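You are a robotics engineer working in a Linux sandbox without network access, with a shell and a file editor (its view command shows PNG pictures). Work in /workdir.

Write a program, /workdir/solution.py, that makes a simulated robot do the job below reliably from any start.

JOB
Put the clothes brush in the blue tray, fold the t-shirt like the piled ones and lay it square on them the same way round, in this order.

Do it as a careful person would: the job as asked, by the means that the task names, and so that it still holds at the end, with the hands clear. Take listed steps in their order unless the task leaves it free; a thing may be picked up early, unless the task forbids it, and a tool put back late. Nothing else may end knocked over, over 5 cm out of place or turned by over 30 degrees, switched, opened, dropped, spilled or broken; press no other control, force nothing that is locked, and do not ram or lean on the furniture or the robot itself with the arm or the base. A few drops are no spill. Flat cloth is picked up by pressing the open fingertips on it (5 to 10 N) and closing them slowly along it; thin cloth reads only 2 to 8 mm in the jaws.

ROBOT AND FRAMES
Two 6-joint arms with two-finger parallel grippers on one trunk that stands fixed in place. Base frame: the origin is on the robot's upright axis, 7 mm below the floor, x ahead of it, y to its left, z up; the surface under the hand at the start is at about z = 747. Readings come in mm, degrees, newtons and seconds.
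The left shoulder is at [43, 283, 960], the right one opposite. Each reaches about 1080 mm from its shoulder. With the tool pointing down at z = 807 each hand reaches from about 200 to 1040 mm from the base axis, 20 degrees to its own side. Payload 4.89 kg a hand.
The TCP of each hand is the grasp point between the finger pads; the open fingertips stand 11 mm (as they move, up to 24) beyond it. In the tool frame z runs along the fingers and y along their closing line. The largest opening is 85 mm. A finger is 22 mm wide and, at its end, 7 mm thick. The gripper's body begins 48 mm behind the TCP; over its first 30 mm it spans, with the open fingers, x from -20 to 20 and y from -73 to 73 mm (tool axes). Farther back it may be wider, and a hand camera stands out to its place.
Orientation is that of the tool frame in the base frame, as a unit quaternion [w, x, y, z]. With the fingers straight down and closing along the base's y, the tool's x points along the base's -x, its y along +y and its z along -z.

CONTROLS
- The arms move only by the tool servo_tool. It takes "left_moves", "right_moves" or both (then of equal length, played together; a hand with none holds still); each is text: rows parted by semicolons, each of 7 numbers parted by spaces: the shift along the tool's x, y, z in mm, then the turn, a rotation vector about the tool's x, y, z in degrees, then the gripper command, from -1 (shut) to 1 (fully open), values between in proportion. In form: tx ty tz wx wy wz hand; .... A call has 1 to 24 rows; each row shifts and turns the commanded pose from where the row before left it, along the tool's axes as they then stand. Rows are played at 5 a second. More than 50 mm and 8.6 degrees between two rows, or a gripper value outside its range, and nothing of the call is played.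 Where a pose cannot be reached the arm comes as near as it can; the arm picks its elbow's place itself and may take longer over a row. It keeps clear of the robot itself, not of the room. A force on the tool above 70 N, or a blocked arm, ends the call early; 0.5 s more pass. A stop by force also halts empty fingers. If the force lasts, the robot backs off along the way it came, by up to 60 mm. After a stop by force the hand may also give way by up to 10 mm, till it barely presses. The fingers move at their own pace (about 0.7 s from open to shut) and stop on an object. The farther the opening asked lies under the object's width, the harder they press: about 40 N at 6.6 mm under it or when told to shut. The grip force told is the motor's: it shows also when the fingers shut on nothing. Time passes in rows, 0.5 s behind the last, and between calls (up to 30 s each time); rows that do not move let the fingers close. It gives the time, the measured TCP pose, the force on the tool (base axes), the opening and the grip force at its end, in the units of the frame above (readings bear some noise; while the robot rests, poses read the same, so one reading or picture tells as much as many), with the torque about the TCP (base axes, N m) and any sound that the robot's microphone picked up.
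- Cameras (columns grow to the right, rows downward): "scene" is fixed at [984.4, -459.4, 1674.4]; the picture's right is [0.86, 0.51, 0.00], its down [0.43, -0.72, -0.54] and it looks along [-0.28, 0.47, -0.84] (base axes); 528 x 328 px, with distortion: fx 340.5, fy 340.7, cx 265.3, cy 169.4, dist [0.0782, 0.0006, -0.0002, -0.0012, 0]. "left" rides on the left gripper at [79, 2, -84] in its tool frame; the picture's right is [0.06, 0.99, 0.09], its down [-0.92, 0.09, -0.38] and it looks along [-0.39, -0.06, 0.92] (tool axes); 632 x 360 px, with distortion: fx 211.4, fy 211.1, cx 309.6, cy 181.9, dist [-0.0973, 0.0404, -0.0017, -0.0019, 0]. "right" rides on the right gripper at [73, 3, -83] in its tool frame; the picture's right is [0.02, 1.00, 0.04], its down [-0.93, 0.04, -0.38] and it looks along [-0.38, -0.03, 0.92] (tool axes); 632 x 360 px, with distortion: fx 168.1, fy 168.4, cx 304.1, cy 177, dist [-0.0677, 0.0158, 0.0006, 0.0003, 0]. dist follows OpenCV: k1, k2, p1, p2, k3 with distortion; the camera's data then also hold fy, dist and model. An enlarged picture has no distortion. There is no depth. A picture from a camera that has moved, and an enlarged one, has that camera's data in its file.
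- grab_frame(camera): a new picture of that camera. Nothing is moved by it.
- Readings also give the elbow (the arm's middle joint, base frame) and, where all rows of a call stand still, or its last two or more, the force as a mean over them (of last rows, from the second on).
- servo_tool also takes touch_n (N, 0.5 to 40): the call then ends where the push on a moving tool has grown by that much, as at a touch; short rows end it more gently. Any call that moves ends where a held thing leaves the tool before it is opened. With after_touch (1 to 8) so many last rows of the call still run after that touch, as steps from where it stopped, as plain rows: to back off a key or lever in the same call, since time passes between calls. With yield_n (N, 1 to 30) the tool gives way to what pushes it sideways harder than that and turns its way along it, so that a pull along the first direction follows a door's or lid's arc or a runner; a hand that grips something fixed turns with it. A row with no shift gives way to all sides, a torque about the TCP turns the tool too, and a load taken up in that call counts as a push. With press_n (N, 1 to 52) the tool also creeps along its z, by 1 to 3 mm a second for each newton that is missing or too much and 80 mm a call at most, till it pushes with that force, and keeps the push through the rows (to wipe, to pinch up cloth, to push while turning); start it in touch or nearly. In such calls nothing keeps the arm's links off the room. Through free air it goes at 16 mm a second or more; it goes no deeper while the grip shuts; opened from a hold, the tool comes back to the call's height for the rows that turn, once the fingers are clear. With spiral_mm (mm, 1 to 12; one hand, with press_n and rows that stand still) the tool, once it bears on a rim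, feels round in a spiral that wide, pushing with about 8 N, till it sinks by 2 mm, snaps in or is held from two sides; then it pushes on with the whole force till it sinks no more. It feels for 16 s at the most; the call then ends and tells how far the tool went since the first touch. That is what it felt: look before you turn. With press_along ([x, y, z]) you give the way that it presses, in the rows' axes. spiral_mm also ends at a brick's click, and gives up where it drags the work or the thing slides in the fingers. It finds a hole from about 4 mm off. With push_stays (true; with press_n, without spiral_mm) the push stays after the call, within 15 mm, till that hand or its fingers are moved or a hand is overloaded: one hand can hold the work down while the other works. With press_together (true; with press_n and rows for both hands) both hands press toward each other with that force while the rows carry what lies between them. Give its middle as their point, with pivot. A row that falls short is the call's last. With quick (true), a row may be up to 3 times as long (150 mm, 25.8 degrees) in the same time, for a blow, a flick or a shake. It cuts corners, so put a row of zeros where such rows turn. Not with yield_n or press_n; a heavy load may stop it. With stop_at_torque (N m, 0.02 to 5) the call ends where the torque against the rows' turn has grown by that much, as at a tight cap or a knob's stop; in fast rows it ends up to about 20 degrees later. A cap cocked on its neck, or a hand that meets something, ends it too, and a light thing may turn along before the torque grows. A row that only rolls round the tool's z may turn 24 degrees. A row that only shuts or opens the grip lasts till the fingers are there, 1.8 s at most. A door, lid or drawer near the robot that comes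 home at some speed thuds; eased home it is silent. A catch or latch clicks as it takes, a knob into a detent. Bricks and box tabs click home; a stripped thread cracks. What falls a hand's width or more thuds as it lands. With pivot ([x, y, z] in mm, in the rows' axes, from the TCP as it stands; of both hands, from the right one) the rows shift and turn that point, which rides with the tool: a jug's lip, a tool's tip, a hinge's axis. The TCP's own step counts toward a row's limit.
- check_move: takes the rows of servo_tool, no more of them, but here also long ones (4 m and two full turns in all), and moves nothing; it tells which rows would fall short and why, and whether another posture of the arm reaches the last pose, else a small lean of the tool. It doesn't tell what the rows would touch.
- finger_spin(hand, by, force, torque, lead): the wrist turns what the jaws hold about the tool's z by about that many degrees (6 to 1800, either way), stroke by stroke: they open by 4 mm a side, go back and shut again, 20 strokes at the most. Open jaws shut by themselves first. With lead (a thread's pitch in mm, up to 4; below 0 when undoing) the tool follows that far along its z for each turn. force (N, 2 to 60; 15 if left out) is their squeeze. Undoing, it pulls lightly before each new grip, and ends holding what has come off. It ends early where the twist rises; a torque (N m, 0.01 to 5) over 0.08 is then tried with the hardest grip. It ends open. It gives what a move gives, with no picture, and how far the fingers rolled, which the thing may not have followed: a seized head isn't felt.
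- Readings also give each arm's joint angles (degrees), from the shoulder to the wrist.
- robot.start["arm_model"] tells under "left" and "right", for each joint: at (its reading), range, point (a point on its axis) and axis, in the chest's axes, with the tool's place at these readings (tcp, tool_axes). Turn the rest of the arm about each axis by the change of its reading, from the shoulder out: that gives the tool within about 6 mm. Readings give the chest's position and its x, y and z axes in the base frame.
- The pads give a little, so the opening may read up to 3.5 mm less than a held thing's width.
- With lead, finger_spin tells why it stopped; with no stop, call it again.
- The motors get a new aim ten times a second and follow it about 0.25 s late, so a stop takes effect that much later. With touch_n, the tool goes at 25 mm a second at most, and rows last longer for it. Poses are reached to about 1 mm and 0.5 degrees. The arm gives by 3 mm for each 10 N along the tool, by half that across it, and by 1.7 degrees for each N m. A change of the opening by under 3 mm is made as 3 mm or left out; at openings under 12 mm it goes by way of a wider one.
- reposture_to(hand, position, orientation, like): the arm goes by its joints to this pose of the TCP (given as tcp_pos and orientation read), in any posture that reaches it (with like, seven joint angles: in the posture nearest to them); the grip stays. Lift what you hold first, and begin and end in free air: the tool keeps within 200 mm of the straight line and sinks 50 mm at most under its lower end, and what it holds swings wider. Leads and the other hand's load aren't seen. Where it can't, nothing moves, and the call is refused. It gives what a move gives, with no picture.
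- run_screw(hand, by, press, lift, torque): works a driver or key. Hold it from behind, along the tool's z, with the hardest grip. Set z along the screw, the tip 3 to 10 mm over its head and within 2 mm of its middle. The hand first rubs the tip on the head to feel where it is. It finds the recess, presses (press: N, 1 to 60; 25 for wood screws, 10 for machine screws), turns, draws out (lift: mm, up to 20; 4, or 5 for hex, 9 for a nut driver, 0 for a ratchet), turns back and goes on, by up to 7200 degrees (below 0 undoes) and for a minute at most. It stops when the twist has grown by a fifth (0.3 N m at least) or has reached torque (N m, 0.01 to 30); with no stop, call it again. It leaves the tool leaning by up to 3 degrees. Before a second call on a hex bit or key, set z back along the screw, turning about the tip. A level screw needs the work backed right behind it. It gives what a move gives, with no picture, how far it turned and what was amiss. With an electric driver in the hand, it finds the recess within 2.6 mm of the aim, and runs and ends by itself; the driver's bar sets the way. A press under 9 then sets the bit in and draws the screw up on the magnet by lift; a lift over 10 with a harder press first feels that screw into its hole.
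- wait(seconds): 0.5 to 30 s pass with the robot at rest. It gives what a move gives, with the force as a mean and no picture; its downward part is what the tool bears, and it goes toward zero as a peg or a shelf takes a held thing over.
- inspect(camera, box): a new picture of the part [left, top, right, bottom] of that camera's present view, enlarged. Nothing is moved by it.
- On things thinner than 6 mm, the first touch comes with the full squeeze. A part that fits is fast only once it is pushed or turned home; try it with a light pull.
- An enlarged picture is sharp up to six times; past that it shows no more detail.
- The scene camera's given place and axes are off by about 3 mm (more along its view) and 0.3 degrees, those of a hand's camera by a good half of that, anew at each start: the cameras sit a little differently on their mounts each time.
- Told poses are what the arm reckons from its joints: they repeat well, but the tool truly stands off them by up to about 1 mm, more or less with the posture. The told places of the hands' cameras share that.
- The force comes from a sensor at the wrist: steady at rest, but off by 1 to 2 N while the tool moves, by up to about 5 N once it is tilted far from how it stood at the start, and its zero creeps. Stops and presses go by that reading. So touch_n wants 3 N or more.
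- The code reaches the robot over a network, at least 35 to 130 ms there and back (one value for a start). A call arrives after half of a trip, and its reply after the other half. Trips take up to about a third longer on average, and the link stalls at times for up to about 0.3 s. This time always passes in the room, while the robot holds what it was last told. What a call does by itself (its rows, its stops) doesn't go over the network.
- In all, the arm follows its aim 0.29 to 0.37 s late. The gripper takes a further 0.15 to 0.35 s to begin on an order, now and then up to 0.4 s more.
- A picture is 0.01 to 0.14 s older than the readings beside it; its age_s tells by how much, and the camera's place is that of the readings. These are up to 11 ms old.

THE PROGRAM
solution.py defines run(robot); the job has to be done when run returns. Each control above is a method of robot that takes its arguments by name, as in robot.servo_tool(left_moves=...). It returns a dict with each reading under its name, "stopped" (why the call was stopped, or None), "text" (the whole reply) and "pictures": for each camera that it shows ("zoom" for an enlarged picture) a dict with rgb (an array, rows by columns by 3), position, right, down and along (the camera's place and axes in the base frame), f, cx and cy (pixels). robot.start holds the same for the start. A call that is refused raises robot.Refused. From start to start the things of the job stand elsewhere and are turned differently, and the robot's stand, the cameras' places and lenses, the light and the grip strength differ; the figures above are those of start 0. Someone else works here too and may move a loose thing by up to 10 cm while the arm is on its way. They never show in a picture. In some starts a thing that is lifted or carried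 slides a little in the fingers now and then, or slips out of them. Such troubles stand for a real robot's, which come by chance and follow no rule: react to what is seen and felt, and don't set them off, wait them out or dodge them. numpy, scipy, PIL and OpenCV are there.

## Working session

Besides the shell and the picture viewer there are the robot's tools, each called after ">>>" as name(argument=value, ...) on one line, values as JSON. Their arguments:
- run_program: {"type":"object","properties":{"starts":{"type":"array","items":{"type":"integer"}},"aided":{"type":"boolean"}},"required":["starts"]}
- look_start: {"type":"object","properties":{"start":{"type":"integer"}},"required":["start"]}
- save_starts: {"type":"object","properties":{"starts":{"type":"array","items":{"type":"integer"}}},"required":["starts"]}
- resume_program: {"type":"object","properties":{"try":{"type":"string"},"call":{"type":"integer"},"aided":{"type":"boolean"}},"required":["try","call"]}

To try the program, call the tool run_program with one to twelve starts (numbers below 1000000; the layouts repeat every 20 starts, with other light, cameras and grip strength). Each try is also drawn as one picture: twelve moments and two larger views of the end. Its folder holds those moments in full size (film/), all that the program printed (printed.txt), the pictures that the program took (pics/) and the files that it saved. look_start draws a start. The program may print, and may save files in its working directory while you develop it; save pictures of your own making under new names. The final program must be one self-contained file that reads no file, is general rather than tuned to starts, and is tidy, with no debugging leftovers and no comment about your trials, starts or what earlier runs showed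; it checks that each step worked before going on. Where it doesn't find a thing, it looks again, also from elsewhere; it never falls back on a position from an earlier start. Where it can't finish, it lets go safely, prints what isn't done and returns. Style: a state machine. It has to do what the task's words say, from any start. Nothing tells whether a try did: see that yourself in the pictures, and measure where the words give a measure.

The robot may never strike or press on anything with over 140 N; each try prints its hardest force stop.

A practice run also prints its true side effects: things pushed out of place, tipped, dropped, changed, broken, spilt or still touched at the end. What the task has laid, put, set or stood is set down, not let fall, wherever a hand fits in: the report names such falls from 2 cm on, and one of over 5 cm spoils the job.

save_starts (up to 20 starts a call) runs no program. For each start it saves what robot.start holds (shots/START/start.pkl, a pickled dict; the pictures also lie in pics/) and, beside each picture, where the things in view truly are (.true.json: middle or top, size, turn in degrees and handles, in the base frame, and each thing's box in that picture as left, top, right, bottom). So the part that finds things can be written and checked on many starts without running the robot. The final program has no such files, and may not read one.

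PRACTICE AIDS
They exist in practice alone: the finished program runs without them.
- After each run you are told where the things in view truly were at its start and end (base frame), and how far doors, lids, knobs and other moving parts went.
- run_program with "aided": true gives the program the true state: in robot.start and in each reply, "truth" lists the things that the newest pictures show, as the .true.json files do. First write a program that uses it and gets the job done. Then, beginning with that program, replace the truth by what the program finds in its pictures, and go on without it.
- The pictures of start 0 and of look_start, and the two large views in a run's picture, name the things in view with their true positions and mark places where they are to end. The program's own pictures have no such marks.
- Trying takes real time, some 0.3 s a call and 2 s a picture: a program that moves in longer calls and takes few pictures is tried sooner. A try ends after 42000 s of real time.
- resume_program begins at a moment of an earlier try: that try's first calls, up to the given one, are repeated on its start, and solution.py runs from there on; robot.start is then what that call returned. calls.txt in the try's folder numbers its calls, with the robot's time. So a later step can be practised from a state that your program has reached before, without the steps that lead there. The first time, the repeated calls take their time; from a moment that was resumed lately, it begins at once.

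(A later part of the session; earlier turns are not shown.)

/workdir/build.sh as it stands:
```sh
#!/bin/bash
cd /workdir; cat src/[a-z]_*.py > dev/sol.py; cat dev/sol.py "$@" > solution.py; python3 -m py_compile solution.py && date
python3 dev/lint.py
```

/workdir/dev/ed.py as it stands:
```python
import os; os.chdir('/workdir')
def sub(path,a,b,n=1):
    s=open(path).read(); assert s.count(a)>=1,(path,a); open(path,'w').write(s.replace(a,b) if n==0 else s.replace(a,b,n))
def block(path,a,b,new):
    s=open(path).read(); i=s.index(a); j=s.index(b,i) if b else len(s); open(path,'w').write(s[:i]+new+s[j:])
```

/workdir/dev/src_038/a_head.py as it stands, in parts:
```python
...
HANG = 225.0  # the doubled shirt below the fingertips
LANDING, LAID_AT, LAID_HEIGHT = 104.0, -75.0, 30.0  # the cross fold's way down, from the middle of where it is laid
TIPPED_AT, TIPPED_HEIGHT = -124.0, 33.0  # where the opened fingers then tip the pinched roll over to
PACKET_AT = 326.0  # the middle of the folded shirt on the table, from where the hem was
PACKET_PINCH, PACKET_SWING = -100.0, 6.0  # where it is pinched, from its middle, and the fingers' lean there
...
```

```bash
cd /workdir && cat src/d_see.py
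```

```text
# ---------------------------------------------------------------- pictures

def project(camera, points):
    """Columns and rows of these points in a camera's picture; far outside where it can't see them."""
    ray = points - camera["position"]
    depth = ray @ camera["along"]
    x, y = (ray @ camera[axis] / np.maximum(depth, 1.0) for axis in ("right", "down"))
    r = np.minimum(x * x + y * y, 9.0)
    valid = (depth > 1) & (r < 9)
    if camera.get("dist") is not None:
        k1, k2, p1, p2, k3 = camera["dist"]
        valid &= 1 + 3 * k1 * r + 5 * k2 * r ** 2 + 7 * k3 * r ** 3 > 0.2
        gain = 1 + k1 * r + k2 * r ** 2 + k3 * r ** 3
        x, y = (x * gain + 2 * p1 * x * y + p2 * (r + 2 * x * x),
                y * gain + 2 * p2 * x * y + p1 * (r + 2 * y * y))
    return (np.where(valid, camera["f"] * x + camera["cx"], -1e3),
            np.where(valid, camera.get("fy", camera["f"]) * y + camera["cy"], -1e3))


def ramp(value, low, high):
    return np.clip((value - low) / (high - low), 0, 1).astype(np.float32)


def disc(radius):
    return cv2.getStructuringElement(cv2.MORPH_ELLIPSE, (2 * int(radius) + 1,) * 2)


class View:
    """A hand camera's picture, sorted into colour layers against the table's own colour."""

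    def __init__(self, picture, pose, tone=58.0):
        """`tone` is the hue that the cloth is expected to have, or a low guess at it."""
        self.camera, self.pose = picture, pose
        log = np.log(cv2.GaussianBlur(np.float32(picture["rgb"]), (0, 0), 0.7) + 6)
        red, green, light = log[..., 0] - log[..., 1], log[..., 1] - log[..., 2], log[..., :2].mean(-1)
        plain = (np.abs(red + green) < 0.35) & (light > np.percentile(light, 90) - 1.2)
        if plain.mean() > 0.03:
            table = plain & (red + green <= np.median((red + green)[plain]))  # bluer than the floor
            red, green = red - np.median(red[table]), green - np.median(green[table])
        hue = np.degrees(np.arctan2(green, red))
        cloth, strength = (green > 0.38) & (hue > tone - 8) & (hue < 100), 0.8
        if cloth.mean() > 0.01:
            strength, tone = np.median(green[cloth]), np.percentile(hue[cloth], 60)
        self.tone = tone
        self.layers = {
            "yellow": ramp(green / strength, 0.22, 0.72) * ramp(tone - hue, 20, 10),
            "brown": ramp(red, 0.1, 0.22) * ramp(red, 0.7, 0.58) * ramp(hue, -12, -2) * ramp(tone - hue, 4, 11),
            "blue": ramp(-red - green, 0.03, 0.15),
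            "light": np.float32(light),
        }
        with_glare = cv2.morphologyEx(cv2.erode(self.layers["brown"], disc(3)), cv2.MORPH_CLOSE, np.ones((1, 121)))
        self.layers["near brown"] = cv2.dilate(with_glare, disc(7))

    def hidden(self, points):
        """Which of these points the camera's own hand covers."""
        eye = (self.camera["position"] - self.pose.pos) @ self.pose.rot
        ray = np.float32((points - self.camera["position"]) @ self.pose.rot)
        slope_x, slope_y = (ray[..., i] / np.maximum(ray[..., 2], 1.0) for i in (0, 1))
        half, tip = self.pose.gap / 2, tip_length(self.pose.gap)
        hidden = slope_x < -1.3
        for z in np.arange(tip + 3, -56, -8):
            inner = np.interp(z, [-50, tip - 36], [0, half - 4])
            outer = np.interp(z, [-35, tip - 25, tip], [78, half + 22, half + 13])
            y = np.abs(eye[1] + slope_y * (z - eye[2]))
            hidden |= (np.abs(eye[0] + slope_x * (z - eye[2])) < 16) & (y > inner) & (y < outer)
        return hidden

    def read(self, layer, points):
        """The layer's values at these points, and whether each is in the picture."""
        image = self.layers[layer]
        u, v = project(self.camera, points)
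        inside = (u > 1) & (v > 1) & (u < image.shape[1] - 2) & (v < image.shape[0] - 2)
        return ndimage.map_coordinates(image, [v, u], order=1, mode="nearest"), inside

    def sample(self, layer, points):
        values, inside = self.read(layer, points)
        if layer == "blue":
            inside &= self.read("near brown", points)[0] < 0.5
        return values, inside & ~self.hidden(points)


class Chart:
    """A level grid in a frame, for looking at the views from straight above."""

    def __init__(self, frame, along, across, cell):
        self.frame, self.cell = frame, cell
        self.a, self.b = np.meshgrid(np.arange(along[0], along[1] + 1e-6, cell),
                                     np.arange(across[0], across[1] + 1e-6, cell), indexing="ij")
        self.points = frame.at(self.a, self.b)

    def layer(self, views, name):
        """The layer, mostly from the steepest view of each cell, and which cells are seen at all."""
        total, weights = np.zeros(self.a.shape), np.zeros(self.a.shape)
        for view in views:
            values, seen = view.sample(name, self.points)
            ray = view.camera["position"] - self.points
            weight = seen * (ray[..., 2] / np.linalg.norm(ray, axis=-1)) ** 24
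            total, weights = total + weight * values, weights + weight
        return np.float32(total / np.maximum(weights, 1e-30)), weights > 0

    def filled(self, polygon):
        cells = (np.asarray(polygon) - [self.a[0, 0], self.b[0, 0]])[:, ::-1] / self.cell
        return cv2.fillPoly(np.zeros(self.a.shape, np.uint8), [np.int32(np.round(cells * 16))], 1, shift=4) > 0

    def opened(self, mask, radius):
        return cv2.morphologyEx(np.uint8(mask), cv2.MORPH_OPEN, disc(radius / self.cell)) > 0

    def grown(self, mask, radius):
        return cv2.dilate(np.uint8(mask), disc(radius / self.cell)) > 0

    def pieces(self, mask, least_area):
        """The connected parts of a mask, the largest first."""
        _, labels, stats, _ = cv2.connectedComponentsWithStats(np.uint8(mask))
        areas = stats[1:, cv2.CC_STAT_AREA] * self.cell ** 2
        return [labels == i + 1 for i in np.argsort(-areas) if areas[i] >= least_area]

    def rectangle(self, mask):
        """The smallest rectangle round a mask: its frame (along its length), length and width."""
        (a, b), (length, width), yaw = cv2.minAreaRect(np.float32(np.c_[self.a[mask], self.b[mask]]))
        if length < width:
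            length, width, yaw = width, length, yaw + 90
        return self.frame.moved(a, b, yaw=yaw), length + self.cell / 2, width + self.cell / 2


def work_chart(height, cell, near=None, reach=220):
    """A chart round a place, or else of all that the hands can reach."""
    if near is None:
        return Chart(Frame(0, 0, height), (120, 1120), (-760, 760), cell)
    return Chart(Frame(near[0], near[1], height), (-reach, reach), (-reach, reach), cell)


def best_match(chart, image, radius, pattern, yaws):
    """The frame in which a pattern (a function of a turned chart) matches the image best."""
    radius = chart.cell * round(radius / chart.cell)
    patch = Chart(Frame(0, 0, 0), (-radius, radius), (-radius, radius), chart.cell)
    found = []
    for yaw in yaws:
        score = cv2.filter2D(np.float32(image), -1, np.float32(pattern(patch, yaw)),
                             borderType=cv2.BORDER_CONSTANT)
        cell = np.unravel_index(score.argmax(), score.shape)
        found.append((score[cell], chart.a[cell], chart.b[cell], yaw))
    _, a, b, yaw = max(found)
    return chart.frame.moved(a, b, yaw=yaw)


def match_outline(views, layer, chart, outline, yaws, within=True):
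    """Roughly where a shape of this colour lies, `within` a part of the chart."""
    middle = (outline.min(0) + outline.max(0)) / 2

    def pattern(patch, yaw):
        shape = patch.filled(Frame(0, 0, 0, yaw).at(*(outline - middle).T)[:, :2])
        return 2.0 * shape - patch.grown(shape, 24)

    values, seen = chart.layer(views, layer)
    radius = np.linalg.norm(outline - middle, axis=1).max() + 24
    return best_match(chart, (2 * values * within - 0.8) * seen, radius, pattern, yaws).moved(*-middle)


def fit_outline(views, layer, frame, outline, free_height=False, slack=2.0):
    """Settle an outline on the colour edges. Gives its frame and the part of it that is confirmed."""
    spots, normals = [], []
    for p, q in zip(outline, np.roll(outline, -1, axis=0)):
        count = int(np.linalg.norm(q - p) / 10)
        spots += [p + (q - p) * (i + 0.5) / count for i in range(count)]
        normals += [unit([p[1] - q[1], q[0] - p[0]])] * count
    spots, normals = np.array(spots), np.array(normals)
    confirmed = 0.0
    for reach, scale in ((28, 5.0), (16, slack), (14, slack)):
        steps = np.arange(-reach, reach + 1.0)
        lines = frame.at(*np.moveaxis(spots[:, None] + steps[:, None] * normals[:, None], -1, 0))
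        index, edges, eyes = [], [], []
        for view in views:
            values, seen = view.sample(layer, lines)
            values = ndimage.uniform_filter1d(values, 3, axis=1)
            falls = (values[:, :-1] >= 0.5) & (values[:, 1:] < 0.5) & seen[:, :-1] & seen[:, 1:]
            for i in np.flatnonzero(falls.any(1)):
                j = min(np.flatnonzero(falls[i]), key=lambda j: abs(j - reach))
                index.append(i)
                edges.append(lines[i, j:j + 2].mean(0))
                eyes.append(view.camera["position"])
        if len(index) < 12:
            return frame, 0.0
        index, eyes = np.array(index), np.array(eyes)
        rays, height = np.array(edges) - eyes, frame.origin[2]

        def misfit(p):
            z = p[3] if free_height else height
            hits = eyes + rays * ((z - eyes[:, 2]) / rays[:, 2])[:, None]
            return ((Frame(p[0], p[1], z, p[2]).local(hits) - spots[index]) * normals[index]).sum(1)

        guess = [*frame.origin[:2], frame.yaw] + [height] * free_height
        fit = optimize.least_squares(misfit, guess, loss="cauchy", f_scale=scale, x_scale="jac", max_nfev=25)
        frame = Frame(*fit.x[:2], fit.x[3] if free_height else height, fit.x[2])
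        confirmed = len(set(index[np.abs(fit.fun) < 3 + slack])) / len(spots)
    return frame, confirmed


def box_outline(size):
    return np.array([(-1, 1), (1, 1), (1, -1), (-1, -1)]) * size[:2] / 2


def shirt_outline(folded):
    """The shirt's outline with these sides (1 left, -1 right) folded under."""
    outline = []
    for side in (1, -1):
        half = HALF_OUTLINE
        if side in folded:
            half = [(0, HEM_PINCH[1]), (470, SHOULDER_PINCH[1])] + [p for p in half if p[1] < SHOULDER_PINCH[1]]
        outline += [(a, side * b) for a, b in half][::side]
    return np.array(outline, float)


def off_pile(chart, pile, margin=0.0):
    return (np.abs(pile.local(chart.points)) > FOLDED / 2 + margin).any(-1)


def find_shirt(views, table, folded=(), near=None, pile=None, free_height=False):
    """The shirt's frame, at the middle of its hem and on the table, or None."""
    outline, lift = shirt_outline(folded), 8 if len(folded) == 2 else 4
    chart = work_chart(table + lift, 8, near, 440)
    frame = match_outline(views, "yellow", chart, outline, range(-60, 61, 4), pile is None or off_pile(chart, pile))
    frame, confirmed = fit_outline(views, "yellow", frame, outline, free_height, 6 if len(folded) == 2 else 2)
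    return frame.moved(height=-lift) if confirmed > 0.3 else None


def find_tray(views, table, near=None):
    """The tray's frame, at its middle and on the table, or None."""
    outline, lift = box_outline(TRAY), 0.8 * TRAY[2]
    chart = work_chart(table + lift, 8 if near is None else 5, near, 260)
    frame = match_outline(views, "blue", chart, outline, range(0, 180, 5))
    frame, confirmed = fit_outline(views, "blue", frame, outline, slack=6)
    return frame.moved(height=-lift) if confirmed > 0.4 else None


def find_brush(views, table, near=None):
    """The brush's frame, at its middle and on what it lies on, or None."""
    lift = 0.8 * BRUSH[2]
    chart = work_chart(table + lift, 4 if near is None else 2, near, 200)
    brown, _ = chart.layer(views, "brown")
    found = []
    for piece in chart.pieces(chart.opened(brown > 0.5, 6), 1800):
        frame, length, width = chart.rectangle(piece)
        fill = piece.sum() * chart.cell ** 2 / (length * width)
        if 115 < length < 175 and 15 < width < 75 and fill > 0.7:
            found.append((abs(length - BRUSH[0]) + abs(width - BRUSH[1]), frame.moved(height=-lift)))
    return min(found, key=lambda f: f[0])[1] if found else None


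def lies_there(view, brush):
    """Whether a close picture shows the brush on this frame, with room for the fingers beside it."""
    chart = Chart(brush.moved(height=0.9 * BRUSH[2]), (-56, 56), (-52, 52), 4)
    brown, seen = chart.layer([view], "brown")
    on, beside = seen & (np.abs(chart.b) < 10), seen & (np.abs(chart.b) > 34)
    return (brown[on] > 0.5).sum() >= 0.8 * on.sum() and (brown[beside] > 0.5).sum() <= 0.1 * beside.sum()


def bare_area(views, layer, frame, outline, margin):
    """The largest patch (mm2) well inside an outline where close pictures don't show its colour."""
    chart = Chart(frame, *zip(outline.min(0) - 8, outline.max(0) + 8), 3)
    values, seen = chart.layer(views, layer)
    covered = ndimage.binary_fill_holes((values > 0.5) | ~seen)
    bare = chart.opened(~covered & ~chart.grown(~chart.filled(outline), margin), 3)
    return max((piece.sum() for piece in chart.pieces(bare, 0)), default=0) * chart.cell ** 2


def print_pattern(a, b, blur):
    """How dark the chest print is at these places round the chest point."""
    return sum(dark * ramp(np.minimum(a - a0, a1 - a), -blur, blur) * ramp(np.minimum(b - b0, b1 - b), -blur, blur)
               for a0, a1, b0, b1, dark in PRINT)


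def find_print(views, height, near=None, apart_from=None):
    """The frame of a folded shirt's top, by its chest print: at its middle, along to the collar; or None."""
    chart = work_chart(height, 4, near)
    yellow, light = (chart.layer(views, name)[0] for name in ("yellow", "light"))
    cloth = cv2.morphologyEx(yellow, cv2.MORPH_CLOSE, disc(6)) > 0.5
    dark = np.minimum(cv2.morphologyEx(light, cv2.MORPH_BLACKHAT, disc(6)), 0.9) * ~chart.grown(~cloth, 8)
    if apart_from is not None:
        dark *= np.linalg.norm((chart.points - apart_from)[..., :2], axis=-1) > 170

    def pattern(patch, yaw):
        a, b = np.moveaxis(Frame(0, 0, 0, yaw).local(patch.points), -1, 0)
        field = (a > -112) & (a < 30) & (np.abs(b) < 62)
        shape = print_pattern(a, b, 4)
        return (shape - shape[field].mean()) * field

    frame = best_match(chart, dark, 128, pattern, range(0, 360, 8))
    a, b = (g.ravel() for g in np.meshgrid(np.arange(-108, 28, 2.5), np.arange(-60, 61, 2.5)))
    shape = print_pattern(a, b, 2.5)
    usable = [(v, v.sample("light", frame.at(a, b))[1]) for v in views]
    usable = [(view, seen) for view, seen in usable if seen.mean() > 0.8]
    if not usable:
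        return None

    def unlikeness(p):
        points = Frame(*p).at(a, b)
        return np.mean([np.corrcoef(view.read("light", points[seen])[0], shape[seen])[0, 1]
                        for view, seen in usable])

    guess = np.array([*frame.origin, frame.yaw])
    fit = optimize.minimize(unlikeness, guess, method="Nelder-Mead", options={
        "initial_simplex": np.vstack([guess, guess + np.diag([4, 4, 8, 4])]), "xatol": 0.2, "fatol": 1e-3})
    return Frame(*fit.x) if fit.fun < -0.6 and abs(fit.x[2] - height) < 45 else None


Flap = namedtuple("Flap", "crease tip depth area")


def find_flaps(views, shirt, folded=()):
    """The parts that are missing from the shirt's outline because they are turned over, the deepest first.

    Each has the frame of its crease (along: outward), and the place where its tip belongs.
    """
    chart = Chart(shirt.moved(height=8), (-20, 520), (-300, 300), 3)
    yellow, seen = chart.layer(views, "yellow")
    cloth = ndimage.binary_fill_holes(yellow > 0.5)
    whole = chart.filled(shirt_outline(folded))
    flaps = []
    for piece in chart.pieces(chart.opened(whole & seen & ~cloth, 6), 500):
        border = chart.grown(piece, 6) & cloth
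        if border.sum() < 8:
            continue
        line = np.float32(np.c_[chart.a[border], chart.b[border]])
        da, db, a, b = cv2.fitLine(line, cv2.DIST_HUBER, 0, 0.01, 0.01).ravel()
        cells = np.c_[chart.a[piece], chart.b[piece]]
        out = np.array([db, -da]) * np.sign((cells.mean(0) - [a, b]) @ [db, -da])
        beyond = (cells - [a, b]) @ out
        depth = beyond.max()
        tip = cells[beyond > depth - 5].mean(0)
        crease = shirt.moved(*(tip - out * ((tip - [a, b]) @ out)), yaw=heading(out))
        flaps.append(Flap(crease, shirt.at(*tip), depth, piece.sum() * chart.cell ** 2))
    return sorted(flaps, key=lambda flap: -flap.depth)


def sticking_out(views, shirt, side, pile):
    """How much of the shirt (mm2) lies well beyond the fold line on this side."""
    line = FOLDED[1] / 2 + 20
    chart = Chart(shirt.moved(height=8), (-20, 520), sorted((side * line, side * (line + 60))), 3)
    beyond = (chart.layer(views, "yellow")[0] > 0.5) & off_pile(chart, pile, 40)
    return chart.opened(beyond, 3).sum() * chart.cell ** 2


def covered_places(views, frame):
    """The places (along, across) that a folded shirt on this frame covers, with any shirts beneath it."""
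    chart = Chart(frame.moved(height=20), (-190, 190), (-190, 190), 2)
    cloth = ndimage.binary_fill_holes(chart.layer(views, "yellow")[0] > 0.5)
    pieces = chart.pieces(chart.opened(cloth, 4), 0)
    return np.c_[chart.a[pieces[0]], chart.b[pieces[0]]] if pieces else np.zeros((1, 2))


def find_packet(views, table, near, pile):
    """The frame of the folded shirt on the table, half a pile's length from its cross fold; or None."""
    chest = find_print(views, table + 22, near, pile.origin)
    if chest is None:
        return None
    rough = Frame(*chest.origin[:2], table, chest.yaw)
    places = covered_places(views, rough)
    if np.abs(np.ptp(places, axis=0) - FOLDED).max() > 4 * NEAT:
        return None
    slope, offset = np.polyfit(*places[np.abs(places[:, 0] - places[:, 0].mean()) < 95].T, 1)
    midline = rough.moved(0, offset, yaw=heading((1, slope)))
    a, b = midline.local(rough.at(*places.T)).T
    fold = np.median([a[np.abs(b - across) < 2].min(initial=0) for across in range(-60, 61, 10)])
    return midline.moved(fold + FOLDED[0] / 2)
```

```bash
cd /workdir && cat src/e_plan.py src/f_eyes.py
```

```text
# ---------------------------------------------------------------- plans

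def easiest_first(*choices):
    """All combinations of these choices, those made of early entries first."""
    ranked = itertools.product(*(list(enumerate(choice)) for choice in choices))
    return [[value for _, value in mix] for mix in sorted(ranked, key=lambda mix: sum(i for i, _ in mix))]


def brush_pose(place, yaw, lean, height):
    """A hand round the back of a brush that lies `height` above this place."""
    rot = leaned(tool_down(yaw), direction(yaw), lean)
    return Pose(place.at(height=BRUSH_GRIP + height), rot, BRUSH_GAP)


def plan_brush(body, brush, goal):
    """Stations for one hand: round the brush, above it, above the goal, at the goal."""
    def plans():
        for lean, hand, pick, put in itertools.product((0, 10, -10, 20, -20, 28, -28), HANDS, (0, 180), (0, 180)):
            pick, put = wrap(brush.yaw, 180) + pick, wrap(goal.yaw, 180) + put
            yield [{hand: brush_pose(place, yaw, lean, height)} for place, yaw, height in
                   ((brush, pick, 0), (brush, pick, CARRY_HIGH), (goal, put, CARRY_HIGH), (goal, put, 0))]

    return body.choose(plans())


def plan_carry(body, hand, begin, end, pile, table):
    """Stations that carry the brush low round the pile to above `end`, or else high over it."""
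    def clear(a, b):
        for part in np.linspace(0, 1, 16):
            pose = between(a, b, part)
            along = unit(np.cross(pose.rot[:, 1], UP))
            spots = pile.local(pose.pos + np.outer([-0.5, 0, 0.5], BRUSH[0] * along))
            if np.linalg.norm(np.maximum(np.abs(spots) - FOLDED / 2, 0), axis=1).min() < 58:
                return False
        return True

    def plans():
        halfway = between(begin, end, 0.5)
        corners = [halfway.pos] + [end.pos + [ahead, -np.sign(end.pos[1] - begin.pos[1]) * 280, 0]
                                   for ahead in (-50, 0, 50)]
        for height, corner, other_way in itertools.product((CARRY_LOW, CARRY_HIGH), corners, (0, 180)):
            way = [begin, Pose((begin.pos + corner) / 2, turn(UP, other_way) @ halfway.rot, 0),
                   end._replace(pos=corner), end]
            way = [Pose(np.array([*p.pos[:2], table + BRUSH_GRIP + height]), p.rot, 0) for p in way]
            if height == CARRY_HIGH or all(map(clear, way, way[1:])):
                yield [{hand: pose} for pose in way]

    return body.choose(plans(), lambda plan: body.room_along(plan) + 10)


def plan_stroke(body, flap):
    """Stations for one hand that strokes a turned-over part back with its shut fingertips."""
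    def plans():
        hands = HANDS if flap.tip[1] > 0 else HANDS[::-1]
        for lean, hand, yaw in itertools.product((0, 10, -10, 20, -20, 30, -30), hands, (90, 270)):
            away = unit((flap.crease.origin - body.base[hand]) * [1, 1, 0])
            rot = leaned(tool_down(flap.crease.yaw + yaw), away, lean)
            yield [{hand: tips_at(flap.crease.at(a, 0, STROKE), rot, 0), OTHER[hand]: parked(OTHER[hand])}
                   for a in (-flap.depth - 15, flap.depth + 5)]

    return body.choose(plans())


def plan_side_fold(body, shirt, side):
    """Stations for both hands: on the fold line, with it lifted, and with it laid down again."""
    own = "left" if side > 0 else "right"
    path = ((0, CLOTH + 1), (SIDE_LIFT - 10, SIDE_LIFT), (0, CLOTH + 3))

    def plans():
        for far, sideways in itertools.product((own, OTHER[own]), (0, 5)):
            for far_lean, near_lean, swing in easiest_first((0, 8, 16, 24, 30), (0, 8, -8, 16, -16, 24, -24),
                                                            (0, 15, 30)):
                plan = []
                for i, (inward, height) in enumerate(path):
                    station = {}
                    for hand, (a, b), lean in ((far, SHOULDER_PINCH, far_lean), (OTHER[far], HEM_PINCH, near_lean)):
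                        rot = leaned(tool_down(shirt.yaw), shirt.along, lean)
                        tilt = swing if i == 1 else sideways * (hand != own)
                        rot = leaned(rot, -SIDE[hand] * shirt.across, tilt)
                        station[hand] = tips_at(shirt.at(a, side * (b - inward), height), rot, 0 if i else PINCH_GAP)
                    plan.append(station)
                yield plan

    return body.choose(plans())


def facing_hands(frame, a, b, height, gap, inward, swings):
    """The hands at either side of a frame's middle line, closing along it, with their cameras outward."""
    station = {}
    for hand, lean, swing in zip(HANDS, inward, swings):
        side = SIDE[hand]
        rot = leaned(leaned(tool_down(frame.yaw - 90 * side), -side * frame.across, lean), frame.along, swing)
        station[hand] = tips_at(frame.at(a, side * b, height), rot, gap)
    return station


def swing_pairs(*swings):
    return [pair for pair in easiest_first(swings, swings) if abs(pair[0] - pair[1]) <= 30]


def plan_draw(body, shirt, distance):
    """Stations for both hands: on the hem, with it lifted a little, and with it drawn toward the robot."""
    path = ((0, CLOTH + 1, PINCH_GAP), (0, CLOTH + 6, 0), (-distance, CLOTH + 6, 0))
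    return body.choose([facing_hands(shirt, 35 + ahead, 75, height, gap, inward, (0, 0)) for ahead, height, gap in path]
                       for inward in easiest_first((10, 20, 30), (10, 20, 30)))


def plan_laying(body, line, swing, goal):
    """Stations for both hands: on a line across the shirt, up until it hangs, over the goal, and laid down there."""
    apart = CROSS_PINCH[1]
    way_up = PEEL + [(PEEL[-1][0], goal.origin[2] - line.origin[2] + HANG + 35)]
    free, laid = swing_pairs(0, 15, -15, 30, 45, 60), swing_pairs(10, 20, 0, 30, -10, 40, -20, -30, -40)
    stops = [(line, 0, apart, 2 * CLOTH + 2, CROSS_GAP, [(swing, swing)]),
             *((line, ahead, apart, height, 0, free) for ahead, height in way_up),
             (goal, LANDING, apart, HANG + 35, 0, free), (goal, LAID_AT, apart, LAID_HEIGHT, 0, laid)]

    def plans():
        for inward in easiest_first((22, 14, 30, 6, -2), (26, 34, 42)):
            yield [body.choose([facing_hands(*stop, inward, pair)] for pair in swings)[0] for *stop, swings in stops]

    return body.choose(plans())


def plan_tipping(body, goal, laid):
    """Stations for the opened hands: they push over the roll that their pinch has left standing, and rise from it."""
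    def plans():
        for short, swings in itertools.product((0, 10, 20), swing_pairs(-20, -10, -30, 0)):
            station = {hand: tips_at(goal.at(TIPPED_AT + short, SIDE[hand] * CROSS_PINCH[1], TIPPED_HEIGHT),
                                     leaned(laid[hand].rot, goal.along, swing), PINCH_GAP)
                       for hand, swing in zip(HANDS, swings)}
            if all(abs(pose.rot[2, 1]) < 0.8 for pose in station.values()):  # else a knuckle drags on the shirt
                yield [station]

    tipped, = body.choose(plans())
    return [tipped, lifted(tipped, 25), lifted({hand: laid[hand]._replace(gap=PINCH_GAP) for hand in HANDS}, 40)]


def plan_pat(body, pile, along):
    """Stations for both hands that pat the sides of the pile's top layer in: beside it, and against it."""
    def plans():
        for swings, inward in itertools.product(swing_pairs(0, 10, -10, 20, -20),
                                                easiest_first((10, 0, 20, -10), (15, 25, 35, 45))):
            yield [facing_hands(pile, along, b, PAT_HEIGHT, PAT_GAP, inward, swings) for b in (PAT_FROM, PAT_TO)]

    return body.choose(plans())


# ---------------------------------------------------------------- looking

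class Eyes:
    """Brings the hands' cameras over a place and takes their pictures."""

    CLEAR_ANGLE = 31.0  # from the tool's axis to where the fingers come into the picture

    def __init__(self, robot, arms):
        self.robot, self.arms, self.mounts, self.tones = robot, arms, {}, {}
        for hand in HANDS:
            picture, pose = robot.start["pictures"][hand], arms.measured(hand)
            self.mounts[hand] = {**picture, "position": (picture["position"] - pose.pos) @ pose.rot,
                                 **{axis: picture[axis] @ pose.rot for axis in ("right", "down", "along")}}
            self.tones[hand] = View(picture, pose).tone

    def viewpoint(self, hand, eye, target, reach):
        """The pose with the camera at `eye` that shows `reach` before and behind the target."""
        mount = self.mounts[hand]
        top = np.degrees(np.arctan2(-mount["along"][0], mount["along"][2]) - np.arctan(mount["cy"] / mount["f"]))
        near, far = np.degrees(np.arctan2(target[0] - eye[0] + np.array([-reach, reach]), eye[2] - target[2]))
        lean = min((near + far - top - self.CLEAR_ANGLE) / 2, near - top - 2)
        rot = leaned(tool_down(), direction(0), lean)
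        return Pose(np.asarray(eye, float) - rot @ mount["position"], rot, WIDE_OPEN)

    def take(self, hand, target=None, reach=None):
        """A picture from where the hand is, enlarged round the target if that gains detail."""
        mount, pose = self.mounts[hand], self.arms.measured(hand)
        if target is not None:
            camera = {**mount, "position": pose.pos + pose.rot @ mount["position"],
                      **{axis: pose.rot @ mount[axis] for axis in ("right", "down", "along")}}
            u, v = project(camera, Frame(*target).at(*np.meshgrid(*np.outer(np.ones(2) * reach, [-1, 0, 1]))))
            rows, columns = mount["rgb"].shape[:2]
            box = [int(np.clip(value, 0, limit)) for value, limit in
                   ((u.min(), columns), (v.min(), rows), (u.max(), columns), (v.max(), rows))]
            if u.min() > -500 and 30 < box[2] - box[0] < 0.8 * columns and 30 < box[3] - box[1] < 0.8 * rows:
                return View(self.robot.inspect(camera=hand, box=box)["pictures"]["zoom"], pose, self.tones[hand])
        return View(self.robot.grab_frame(camera=hand)["pictures"][hand], pose, self.tones[hand])

    def look_with_both(self, target, reach, height, apart=170):
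        """Pictures of a place from either side above it."""
        def plans():
            for back, inward, lower in easiest_first((50, 120, 190, 260, 330, -20), (1, 0.75, 0.5, 0.25, 0),
                                                     (0, 50, 100)):
                yield [{hand: self.viewpoint(hand, [target[0] - back, inward * target[1] + apart * SIDE[hand],
                                                    target[2] + height - lower], target, np.min(reach))
                        for hand in HANDS}]

        self.arms.travel(self.arms.body.choose(plans())[0])
        return [self.take(hand, target, reach) for hand in HANDS]

    def look_with_one(self, target, reach, height):
        """A picture of a place from above it, by the hand on that side."""
        hand = "left" if target[1] > 0 else "right"
        plans = ([{hand: self.viewpoint(hand, target + [-back, 0, height], target, reach),
                   OTHER[hand]: parked(OTHER[hand])}] for back in (30, 100, -30, 170, -90, 240))
        self.arms.travel(self.arms.body.choose(plans)[0])
        return [self.take(hand, target, reach)]
```

```bash
cd /workdir/dev && python3 - <<'E'
from ed import *
sub('src/a_head.py','LANDING, LAID_AT, LAID_HEIGHT = 104.0, -75.0, 30.0','LANDING, LAID_AT, LAID_HEIGHT = 107.0, -72.0, 30.0')
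sub('src/a_head.py','TIPPED_AT, TIPPED_HEIGHT = -124.0, 33.0','TIPPED_AT, TIPPED_HEIGHT = -121.0, 33.0')
sub('src/a_head.py','PACKET_AT = 326.0','PACKET_AT = 323.0')
E
cd .. && ./build.sh && grep -n "LANDING, \|TIPPED_AT, \|PACKET_AT =" solution.py | head -3; grep -n "truth\|open(\|imwrite\|pickle" solution.py; cp solution.py dev/final_039.py
```

```text
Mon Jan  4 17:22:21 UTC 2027
50:LANDING, LAID_AT, LAID_HEIGHT = 107.0, -72.0, 30.0  # the cross fold's way down, from the middle of where it is laid
51:TIPPED_AT, TIPPED_HEIGHT = -121.0, 33.0  # where the opened fingers then tip the pinched roll over to
52:PACKET_AT = 323.0  # the middle of the folded shirt on the table, from where the hem was
```

>>> run_program(starts=[2000,2001,2002,2003,2004,2005,2006,2007,2008,2009,2010,2011])

```text
start 2000: the program ran to its end; ended at 250 s after 145 calls; force stops 0; side effects: none; picture: runs/039_start2000/film.png
truly, at the start (base frame, mm): clothes brush middle [637.0, -349.0, 764.0], turned -18.0 degrees; blue tray top [901.0, 373.0, 751.0], turned -109.0 degrees; yellow t-shirt middle [725.0, -48.0, 750.0], its own corners (two of the hem, then the upper outer ends) [[484.0, 137.0, 749.0], [463.0, -222.0, 749.0], [719.0, -144.0, 757.0], [876.0, 208.0, 749.0]], the middle of its top edge [949.0, -74.0, 749.0], 93% lying open; folded yellow t-shirt middle [624.0, 350.0, 799.0], turned -79.0 degrees; folded yellow t-shirt middle [630.0, 349.0, 778.0], turned -78.0 degrees; folded yellow t-shirt middle [635.0, 356.0, 757.0], turned -81.0 degrees; blue tray middle [901.0, 373.0, 759.0], turned -109.0 degrees
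truly, at the end (base frame, mm): clothes brush middle [900.0, 374.0, 769.0], turned 71.0 degrees; blue tray top [901.0, 373.0, 751.0], turned -109.0 degrees; yellow t-shirt middle [623.0, 347.0, 821.0], its own corners (two of the hem, then the upper outer ends) [[727.0, 393.0, 817.0], [743.0, 324.0, 816.0], [662.0, 337.0, 820.0], [666.0, 352.0, 814.0]], the middle of its top edge [739.0, 366.0, 813.0], 26% lying open
truly, parts that move: brown carton back wall turns from 90 (shut) to 0 (open) degrees: 178 at the start, 178 to 178 on the way, 178 at the end; brown carton back bottom flap turns from 90 (shut) to 0 (open) degrees: 0 at the start, 0 to 0 on the way, 0 at the end

start 2001: the program ran to its end; ended at 222 s after 129 calls; force stops 0; side effects: none; picture: runs/039_start2001/film.png
truly, at the start (base frame, mm): clothes brush middle [291.0, -325.0, 751.0], turned -26.0 degrees; blue tray top [641.0, 346.0, 738.0], turned -107.0 degrees; yellow t-shirt middle [484.0, -92.0, 737.0], its own corners (two of the hem, then the upper outer ends) [[231.0, 101.0, 736.0], [224.0, -263.0, 736.0], [610.0, -361.0, 736.0], [530.0, -5.0, 747.0]], the middle of its top edge [710.0, -89.0, 736.0], 98% lying open; folded yellow t-shirt middle [395.0, 313.0, 786.0], turned -114.0 degrees; folded yellow t-shirt middle [394.0, 306.0, 765.0], turned -113.0 degrees; folded yellow t-shirt middle [402.0, 311.0, 744.0], turned -115.0 degrees; blue tray middle [641.0, 346.0, 746.0], turned -107.0 degrees
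truly, at the end (base frame, mm): clothes brush middle [640.0, 346.0, 756.0], turned -107.0 degrees; blue tray top [641.0, 346.0, 738.0], turned -107.0 degrees; yellow t-shirt middle [378.0, 314.0, 808.0], its own corners (two of the hem, then the upper outer ends) [[502.0, 296.0, 802.0], [453.0, 231.0, 802.0], [412.0, 285.0, 801.0], [413.0, 315.0, 801.0]], the middle of its top edge [492.0, 266.0, 800.0], 28% lying open; red tape gun middle [406.0, 690.0, 763.0], turned -24.0 degrees

start 2002: the program ran to its end; ended at 198 s after 119 calls; force stops 0; side effects: none; picture: runs/039_start2002/film.png
truly, at the start (base frame, mm): clothes brush middle [415.0, -359.0, 760.0], turned -31.0 degrees; blue tray top [744.0, 349.0, 747.0], turned -97.0 degrees; yellow t-shirt middle [580.0, -91.0, 745.0], its own corners (two of the hem, then the upper outer ends) [[322.0, 91.0, 744.0], [319.0, -273.0, 745.0], [724.0, -288.0, 761.0], [710.0, 179.0, 745.0]], the middle of its top edge [801.0, -98.0, 744.0], 100% lying open; folded yellow t-shirt middle [473.0, 331.0, 794.0], turned -80.0 degrees; folded yellow t-shirt middle [479.0, 330.0, 773.0], turned -79.0 degrees; folded yellow t-shirt middle [484.0, 337.0, 753.0], turned -82.0 degrees; blue tray middle [744.0, 349.0, 754.0], turned -97.0 degrees
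truly, at the end (base frame, mm): clothes brush middle [747.0, 351.0, 765.0], turned 83.0 degrees; blue tray top [744.0, 349.0, 747.0], turned -97.0 degrees; yellow t-shirt middle [470.0, 332.0, 819.0], its own corners (two of the hem, then the upper outer ends) [[569.0, 364.0, 814.0], [578.0, 310.0, 824.0], [509.0, 318.0, 812.0], [518.0, 331.0, 809.0]], the middle of its top edge [594.0, 338.0, 804.0], 28% lying open; red tape gun middle [478.0, 583.0, 771.0], turned -16.0 degrees
truly, parts that move: brown carton back bottom flap turns from 90 (shut) to 0 (open) degrees: 0 at the start, 0 to 0 on the way, 0 at the end

start 2003: the program ran to its end; ended at 242 s after 145 calls; force stops 0; side effects: none; picture: runs/039_start2003/film.png
truly, at the start (base frame, mm): clothes brush middle [592.0, -329.0, 759.0], turned 4.0 degrees; blue tray top [745.0, 353.0, 745.0], turned -80.0 degrees; yellow t-shirt middle [635.0, -106.0, 744.0], its own corners (two of the hem, then the upper outer ends) [[357.0, 38.0, 743.0], [401.0, -322.0, 744.0], [739.0, -219.0, 772.0], [732.0, 174.0, 743.0]], the middle of its top edge [858.0, -86.0, 743.0], 98% lying open; folded yellow t-shirt middle [501.0, 292.0, 793.0], turned -71.0 degrees; folded yellow t-shirt middle [507.0, 293.0, 772.0], turned -70.0 degrees; folded yellow t-shirt middle [511.0, 300.0, 751.0], turned -72.0 degrees; blue tray middle [745.0, 353.0, 753.0], turned -80.0 degrees
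truly, at the end (base frame, mm): clothes brush middle [747.0, 352.0, 764.0], turned -79.0 degrees; blue tray top [745.0, 353.0, 745.0], turned -80.0 degrees; yellow t-shirt middle [482.0, 282.0, 817.0], its own corners (two of the hem, then the upper outer ends) [[577.0, 346.0, 814.0], [604.0, 269.0, 808.0], [538.0, 300.0, 808.0], [520.0, 310.0, 810.0]], the middle of its top edge [595.0, 324.0, 814.0], 28% lying open; red tape gun middle [495.0, 601.0, 770.0], turned 27.0 degrees
truly, parts that move: brown carton back bottom flap turns from 90 (shut) to 0 (open) degrees: 0 at the start, 0 to 0 on the way, 0 at the end

start 2004: the program ran to its end; ended at 216 s after 127 calls; force stops 0; side effects: none; picture: runs/039_start2004/film.png
truly, at the start (base frame, mm): clothes brush middle [508.0, -327.0, 762.0], turned 164.0 degrees; blue tray top [699.0, 394.0, 749.0], turned -73.0 degrees; yellow t-shirt middle [550.0, -46.0, 748.0], its own corners (two of the hem, then the upper outer ends) [[394.0, 40.0, 769.0], [285.0, -221.0, 747.0], [670.0, -322.0, 747.0], [681.0, 227.0, 747.0]], the middle of its top edge [773.0, -49.0, 746.0], 100% lying open; folded yellow t-shirt middle [426.0, 337.0, 797.0], turned -87.0 degrees; folded yellow t-shirt middle [432.0, 335.0, 776.0], turned -86.0 degrees; blue tray middle [699.0, 394.0, 757.0], turned -73.0 degrees; folded yellow t-shirt middle [437.0, 340.0, 755.0], turned -88.0 degrees; red tape gun middle [549.0, 671.0, 774.0], turned 35.0 degrees
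truly, at the end (base frame, mm): clothes brush middle [701.0, 392.0, 767.0], turned 107.0 degrees; blue tray top [699.0, 394.0, 749.0], turned -73.0 degrees; yellow t-shirt middle [424.0, 333.0, 823.0], its own corners (two of the hem, then the upper outer ends) [[535.0, 383.0, 813.0], [516.0, 292.0, 814.0], [471.0, 327.0, 821.0], [474.0, 350.0, 818.0]], the middle of its top edge [541.0, 346.0, 808.0], 27% lying open
truly, parts that move: brown carton right top flap turns from 90 (shut) to 0 (open) degrees: -0 at the start, -0 to -0 on the way, -0 at the end; brown carton back top flap turns from 90 (shut) to 0 (open) degrees: 0 at the start, 0 to 0 on the way, 0 at the end; brown carton back bottom flap turns from 90 (shut) to 0 (open) degrees: 0 at the start, 0 to 0 on the way, 0 at the end

start 2005: the program ran to its end; ended at 210 s after 127 calls; force stops 0; side effects: none; picture: runs/039_start2005/film.png
truly, at the start (base frame, mm): clothes brush middle [475.0, -207.0, 767.0], turned 19.0 degrees; blue tray top [632.0, 501.0, 754.0], turned -77.0 degrees; yellow t-shirt middle [518.0, 45.0, 752.0], its own corners (two of the hem, then the upper outer ends) [[245.0, 201.0, 751.0], [281.0, -162.0, 752.0], [679.0, -208.0, 751.0], [625.0, 324.0, 757.0]], the middle of its top edge [692.0, 52.0, 771.0], 99% lying open; blue tray middle [632.0, 501.0, 761.0], turned -77.0 degrees; folded yellow t-shirt middle [345.0, 429.0, 801.0], turned -89.0 degrees; folded yellow t-shirt middle [348.0, 420.0, 780.0], turned -88.0 degrees; folded yellow t-shirt middle [353.0, 425.0, 760.0], turned -90.0 degrees
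truly, at the end (base frame, mm): clothes brush middle [633.0, 501.0, 772.0], turned -77.0 degrees; blue tray top [632.0, 501.0, 754.0], turned -77.0 degrees; yellow t-shirt middle [334.0, 427.0, 825.0], its own corners (two of the hem, then the upper outer ends) [[436.0, 468.0, 816.0], [441.0, 379.0, 817.0], [382.0, 416.0, 816.0], [374.0, 441.0, 816.0]], the middle of its top edge [459.0, 441.0, 814.0], 28% lying open
truly, parts that move: brown carton back wall turns from 90 (shut) to 0 (open) degrees: 178 at the start, 178 to 178 on the way, 178 at the end; brown carton back bottom flap turns from 90 (shut) to 0 (open) degrees: 0 at the start, 0 to 0 on the way, 0 at the end

start 2006: the program ran to its end; ended at 197 s after 118 calls; force stops 0; side effects: none; picture: runs/039_start2006/film.png
truly, at the start (base frame, mm): clothes brush middle [530.0, -329.0, 753.0], turned -16.0 degrees; blue tray top [672.0, 417.0, 739.0], turned -81.0 degrees; yellow t-shirt middle [551.0, -49.0, 738.0], its own corners (two of the hem, then the upper outer ends) [[271.0, 100.0, 737.0], [345.0, -206.0, 737.0], [708.0, -307.0, 736.0], [645.0, 237.0, 737.0]], the middle of its top edge [772.0, -24.0, 737.0], 100% lying open; folded yellow t-shirt middle [430.0, 349.0, 787.0], turned -91.0 degrees; folded yellow t-shirt middle [433.0, 338.0, 766.0], turned -90.0 degrees; folded yellow t-shirt middle [438.0, 342.0, 745.0], turned -92.0 degrees; blue tray middle [672.0, 417.0, 747.0], turned -81.0 degrees
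truly, at the end (base frame, mm): clothes brush middle [667.0, 416.0, 758.0], turned -81.0 degrees; blue tray top [672.0, 417.0, 739.0], turned -81.0 degrees; yellow t-shirt middle [417.0, 347.0, 813.0], its own corners (two of the hem, then the upper outer ends) [[502.0, 378.0, 816.0], [512.0, 295.0, 803.0], [473.0, 346.0, 804.0], [473.0, 351.0, 803.0]], the middle of its top edge [539.0, 332.0, 799.0], 28% lying open; red tape gun middle [393.0, 640.0, 764.0], turned 42.0 degrees
truly, parts that move: brown carton back top flap turns from 90 (shut) to 0 (open) degrees: 0 at the start, 0 to 0 on the way, 0 at the end; brown carton back wall turns from 90 (shut) to 0 (open) degrees: 178 at the start, 178 to 178 on the way, 178 at the end

start 2007: the program ran to its end; ended at 210 s after 128 calls; force stops 0; side effects: none; picture: runs/039_start2007/film.png
truly, at the start (base frame, mm): clothes brush middle [387.0, -285.0, 755.0], turned 22.0 degrees; blue tray top [650.0, 372.0, 742.0], turned -98.0 degrees; yellow t-shirt middle [508.0, -37.0, 741.0], its own corners (two of the hem, then the upper outer ends) [[240.0, 135.0, 741.0], [437.0, -142.0, 759.0], [627.0, -313.0, 739.0], [628.0, 235.0, 740.0]], the middle of its top edge [724.0, -40.0, 739.0], 94% lying open; blue tray middle [650.0, 372.0, 750.0], turned -98.0 degrees; folded yellow t-shirt middle [409.0, 359.0, 789.0], turned -90.0 degrees; folded yellow t-shirt middle [415.0, 354.0, 769.0], turned -88.0 degrees; folded yellow t-shirt middle [417.0, 358.0, 748.0], turned -91.0 degrees
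truly, at the end (base frame, mm): clothes brush middle [653.0, 373.0, 760.0], turned -98.0 degrees; blue tray top [650.0, 372.0, 742.0], turned -98.0 degrees; yellow t-shirt middle [395.0, 355.0, 815.0], its own corners (two of the hem, then the upper outer ends) [[486.0, 374.0, 809.0], [492.0, 318.0, 805.0], [436.0, 337.0, 806.0], [428.0, 371.0, 814.0]], the middle of its top edge [519.0, 356.0, 802.0], 27% lying open; red tape gun middle [375.0, 677.0, 767.0], turned -11.0 degrees
truly, parts that move: brown carton back top flap turns from 90 (shut) to 0 (open) degrees: 0 at the start, 0 to 0 on the way, 0 at the end; brown carton back wall turns from 90 (shut) to 0 (open) degrees: 178 at the start, 178 to 178 on the way, 178 at the end; brown carton back bottom flap turns from 90 (shut) to 0 (open) degrees: 0 at the start, 0 to 0 on the way, 0 at the end

start 2008: the program ran to its end; ended at 213 s after 128 calls; force stops 0; side effects: none; picture: runs/039_start2008/film.png
truly, at the start (base frame, mm): clothes brush middle [407.0, -338.0, 754.0], turned 4.0 degrees; blue tray top [725.0, 383.0, 741.0], turned -100.0 degrees; yellow t-shirt middle [569.0, -64.0, 740.0], its own corners (two of the hem, then the upper outer ends) [[307.0, 100.0, 738.0], [322.0, -261.0, 739.0], [598.0, -174.0, 746.0], [691.0, 207.0, 739.0]], the middle of its top edge [795.0, -65.0, 738.0], 97% lying open; blue tray middle [725.0, 383.0, 749.0], turned -100.0 degrees; folded yellow t-shirt middle [488.0, 343.0, 789.0], turned -76.0 degrees; folded yellow t-shirt middle [494.0, 343.0, 768.0], turned -75.0 degrees; folded yellow t-shirt middle [499.0, 351.0, 747.0], turned -78.0 degrees
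truly, at the end (base frame, mm): clothes brush middle [726.0, 384.0, 759.0], turned 81.0 degrees; blue tray top [725.0, 383.0, 741.0], turned -100.0 degrees; yellow t-shirt middle [493.0, 345.0, 811.0], its own corners (two of the hem, then the upper outer ends) [[583.0, 421.0, 805.0], [606.0, 345.0, 802.0], [539.0, 350.0, 807.0], [536.0, 393.0, 808.0]], the middle of its top edge [606.0, 366.0, 800.0], 26% lying open; red tape gun middle [463.0, 709.0, 766.0], turned -33.0 degrees
truly, parts that move: brown carton back top flap turns from 90 (shut) to 0 (open) degrees: 0 at the start, 0 to 0 on the way, 0 at the end; brown carton back wall turns from 90 (shut) to 0 (open) degrees: 178 at the start, 178 to 178 on the way, 178 at the end; brown carton back bottom flap turns from 90 (shut) to 0 (open) degrees: 0 at the start, 0 to 0 on the way, 0 at the end

start 2009: the program ran to its end; ended at 223 s after 128 calls; force stops 0; side effects: none; picture: runs/039_start2009/film.png
truly, at the start (base frame, mm): clothes brush middle [344.0, -238.0, 759.0], turned 12.0 degrees; blue tray top [687.0, 417.0, 745.0], turned -107.0 degrees; yellow t-shirt middle [495.0, -16.0, 744.0], its own corners (two of the hem, then the upper outer ends) [[237.0, 171.0, 743.0], [237.0, -191.0, 743.0], [624.0, -283.0, 743.0], [567.0, 85.0, 756.0]], the middle of its top edge [718.0, -8.0, 743.0], 98% lying open; blue tray middle [687.0, 417.0, 753.0], turned -107.0 degrees; folded yellow t-shirt middle [410.0, 437.0, 793.0], turned -69.0 degrees; folded yellow t-shirt middle [416.0, 432.0, 772.0], turned -68.0 degrees; folded yellow t-shirt middle [419.0, 441.0, 751.0], turned -71.0 degrees
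truly, at the end (base frame, mm): clothes brush middle [687.0, 416.0, 764.0], turned -107.0 degrees; blue tray top [687.0, 417.0, 745.0], turned -107.0 degrees; yellow t-shirt middle [405.0, 434.0, 815.0], its own corners (two of the hem, then the upper outer ends) [[496.0, 501.0, 814.0], [521.0, 440.0, 808.0], [447.0, 439.0, 808.0], [444.0, 470.0, 808.0]], the middle of its top edge [521.0, 475.0, 804.0], 27% lying open; red tape gun middle [404.0, 694.0, 770.0], turned -22.0 degrees
truly, parts that move: brown carton right wall turns from 90 (shut) to 0 (open) degrees: 2 at the start, 2 to 2 on the way, 2 at the end; brown carton right top flap turns from 90 (shut) to 0 (open) degrees: -0 at the start, -0 to -0 on the way, -0 at the end; brown carton back wall turns from 90 (shut) to 0 (open) degrees: 178 at the start, 178 to 178 on the way, 178 at the end; brown carton back top flap turns from 90 (shut) to 0 (open) degrees: 0 at the start, 0 to 0 on the way, 0 at the end; brown carton back bottom flap turns from 90 (shut) to 0 (open) degrees: 0 at the start, 0 to 0 on the way, 0 at the end

start 2010: the program ran to its end; ended at 201 s after 119 calls; force stops 0; side effects: none; picture: runs/039_start2010/film.png
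truly, at the start (base frame, mm): clothes brush middle [428.0, -295.0, 756.0], turned -27.0 degrees; blue tray top [668.0, 399.0, 743.0], turned -90.0 degrees; yellow t-shirt middle [508.0, -15.0, 742.0], its own corners (two of the hem, then the upper outer ends) [[241.0, 154.0, 740.0], [258.0, -210.0, 741.0], [641.0, -236.0, 756.0], [625.0, 262.0, 741.0]], the middle of its top edge [729.0, -10.0, 740.0], 100% lying open; folded yellow t-shirt middle [360.0, 420.0, 791.0], turned -94.0 degrees; folded yellow t-shirt middle [362.0, 409.0, 770.0], turned -93.0 degrees; blue tray middle [668.0, 399.0, 751.0], turned -90.0 degrees; folded yellow t-shirt middle [368.0, 412.0, 749.0], turned -96.0 degrees
truly, at the end (base frame, mm): clothes brush middle [670.0, 401.0, 761.0], turned 89.0 degrees; blue tray top [668.0, 399.0, 743.0], turned -90.0 degrees; yellow t-shirt middle [345.0, 421.0, 815.0], its own corners (two of the hem, then the upper outer ends) [[448.0, 454.0, 806.0], [448.0, 369.0, 805.0], [378.0, 416.0, 807.0], [393.0, 424.0, 806.0]], the middle of its top edge [468.0, 392.0, 803.0], 28% lying open; red tape gun middle [459.0, 720.0, 768.0], turned -42.0 degrees
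truly, parts that move: brown carton back wall turns from 90 (shut) to 0 (open) degrees: 178 at the start, 178 to 178 on the way, 178 at the end; brown carton back bottom flap turns from 90 (shut) to 0 (open) degrees: 0 at the start, 0 to 0 on the way, 0 at the end

start 2011: the program ran to its end; ended at 207 s after 127 calls; force stops 0; side effects: none; picture: runs/039_start2011/film.png
truly, at the start (base frame, mm): clothes brush middle [367.0, -206.0, 754.0], turned -9.0 degrees; blue tray top [692.0, 428.0, 741.0], turned -95.0 degrees; yellow t-shirt middle [529.0, 21.0, 739.0], its own corners (two of the hem, then the upper outer ends) [[269.0, 203.0, 738.0], [408.0, -15.0, 751.0], [650.0, -257.0, 739.0], [656.0, 291.0, 739.0]], the middle of its top edge [750.0, 16.0, 738.0], 100% lying open; blue tray middle [692.0, 428.0, 749.0], turned -95.0 degrees; folded yellow t-shirt middle [421.0, 418.0, 789.0], turned -115.0 degrees; folded yellow t-shirt middle [420.0, 412.0, 768.0], turned -114.0 degrees; folded yellow t-shirt middle [428.0, 417.0, 747.0], turned -117.0 degrees; red tape gun middle [448.0, 707.0, 766.0], turned 11.0 degrees
truly, at the end (base frame, mm): clothes brush middle [693.0, 428.0, 759.0], turned 85.0 degrees; blue tray top [692.0, 428.0, 741.0], turned -95.0 degrees; yellow t-shirt middle [404.0, 427.0, 814.0], its own corners (two of the hem, then the upper outer ends) [[532.0, 431.0, 802.0], [469.0, 330.0, 812.0], [438.0, 386.0, 804.0], [445.0, 426.0, 803.0]], the middle of its top edge [518.0, 379.0, 803.0], 27% lying open; red tape gun middle [448.0, 707.0, 766.0], turned 11.0 degrees
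```

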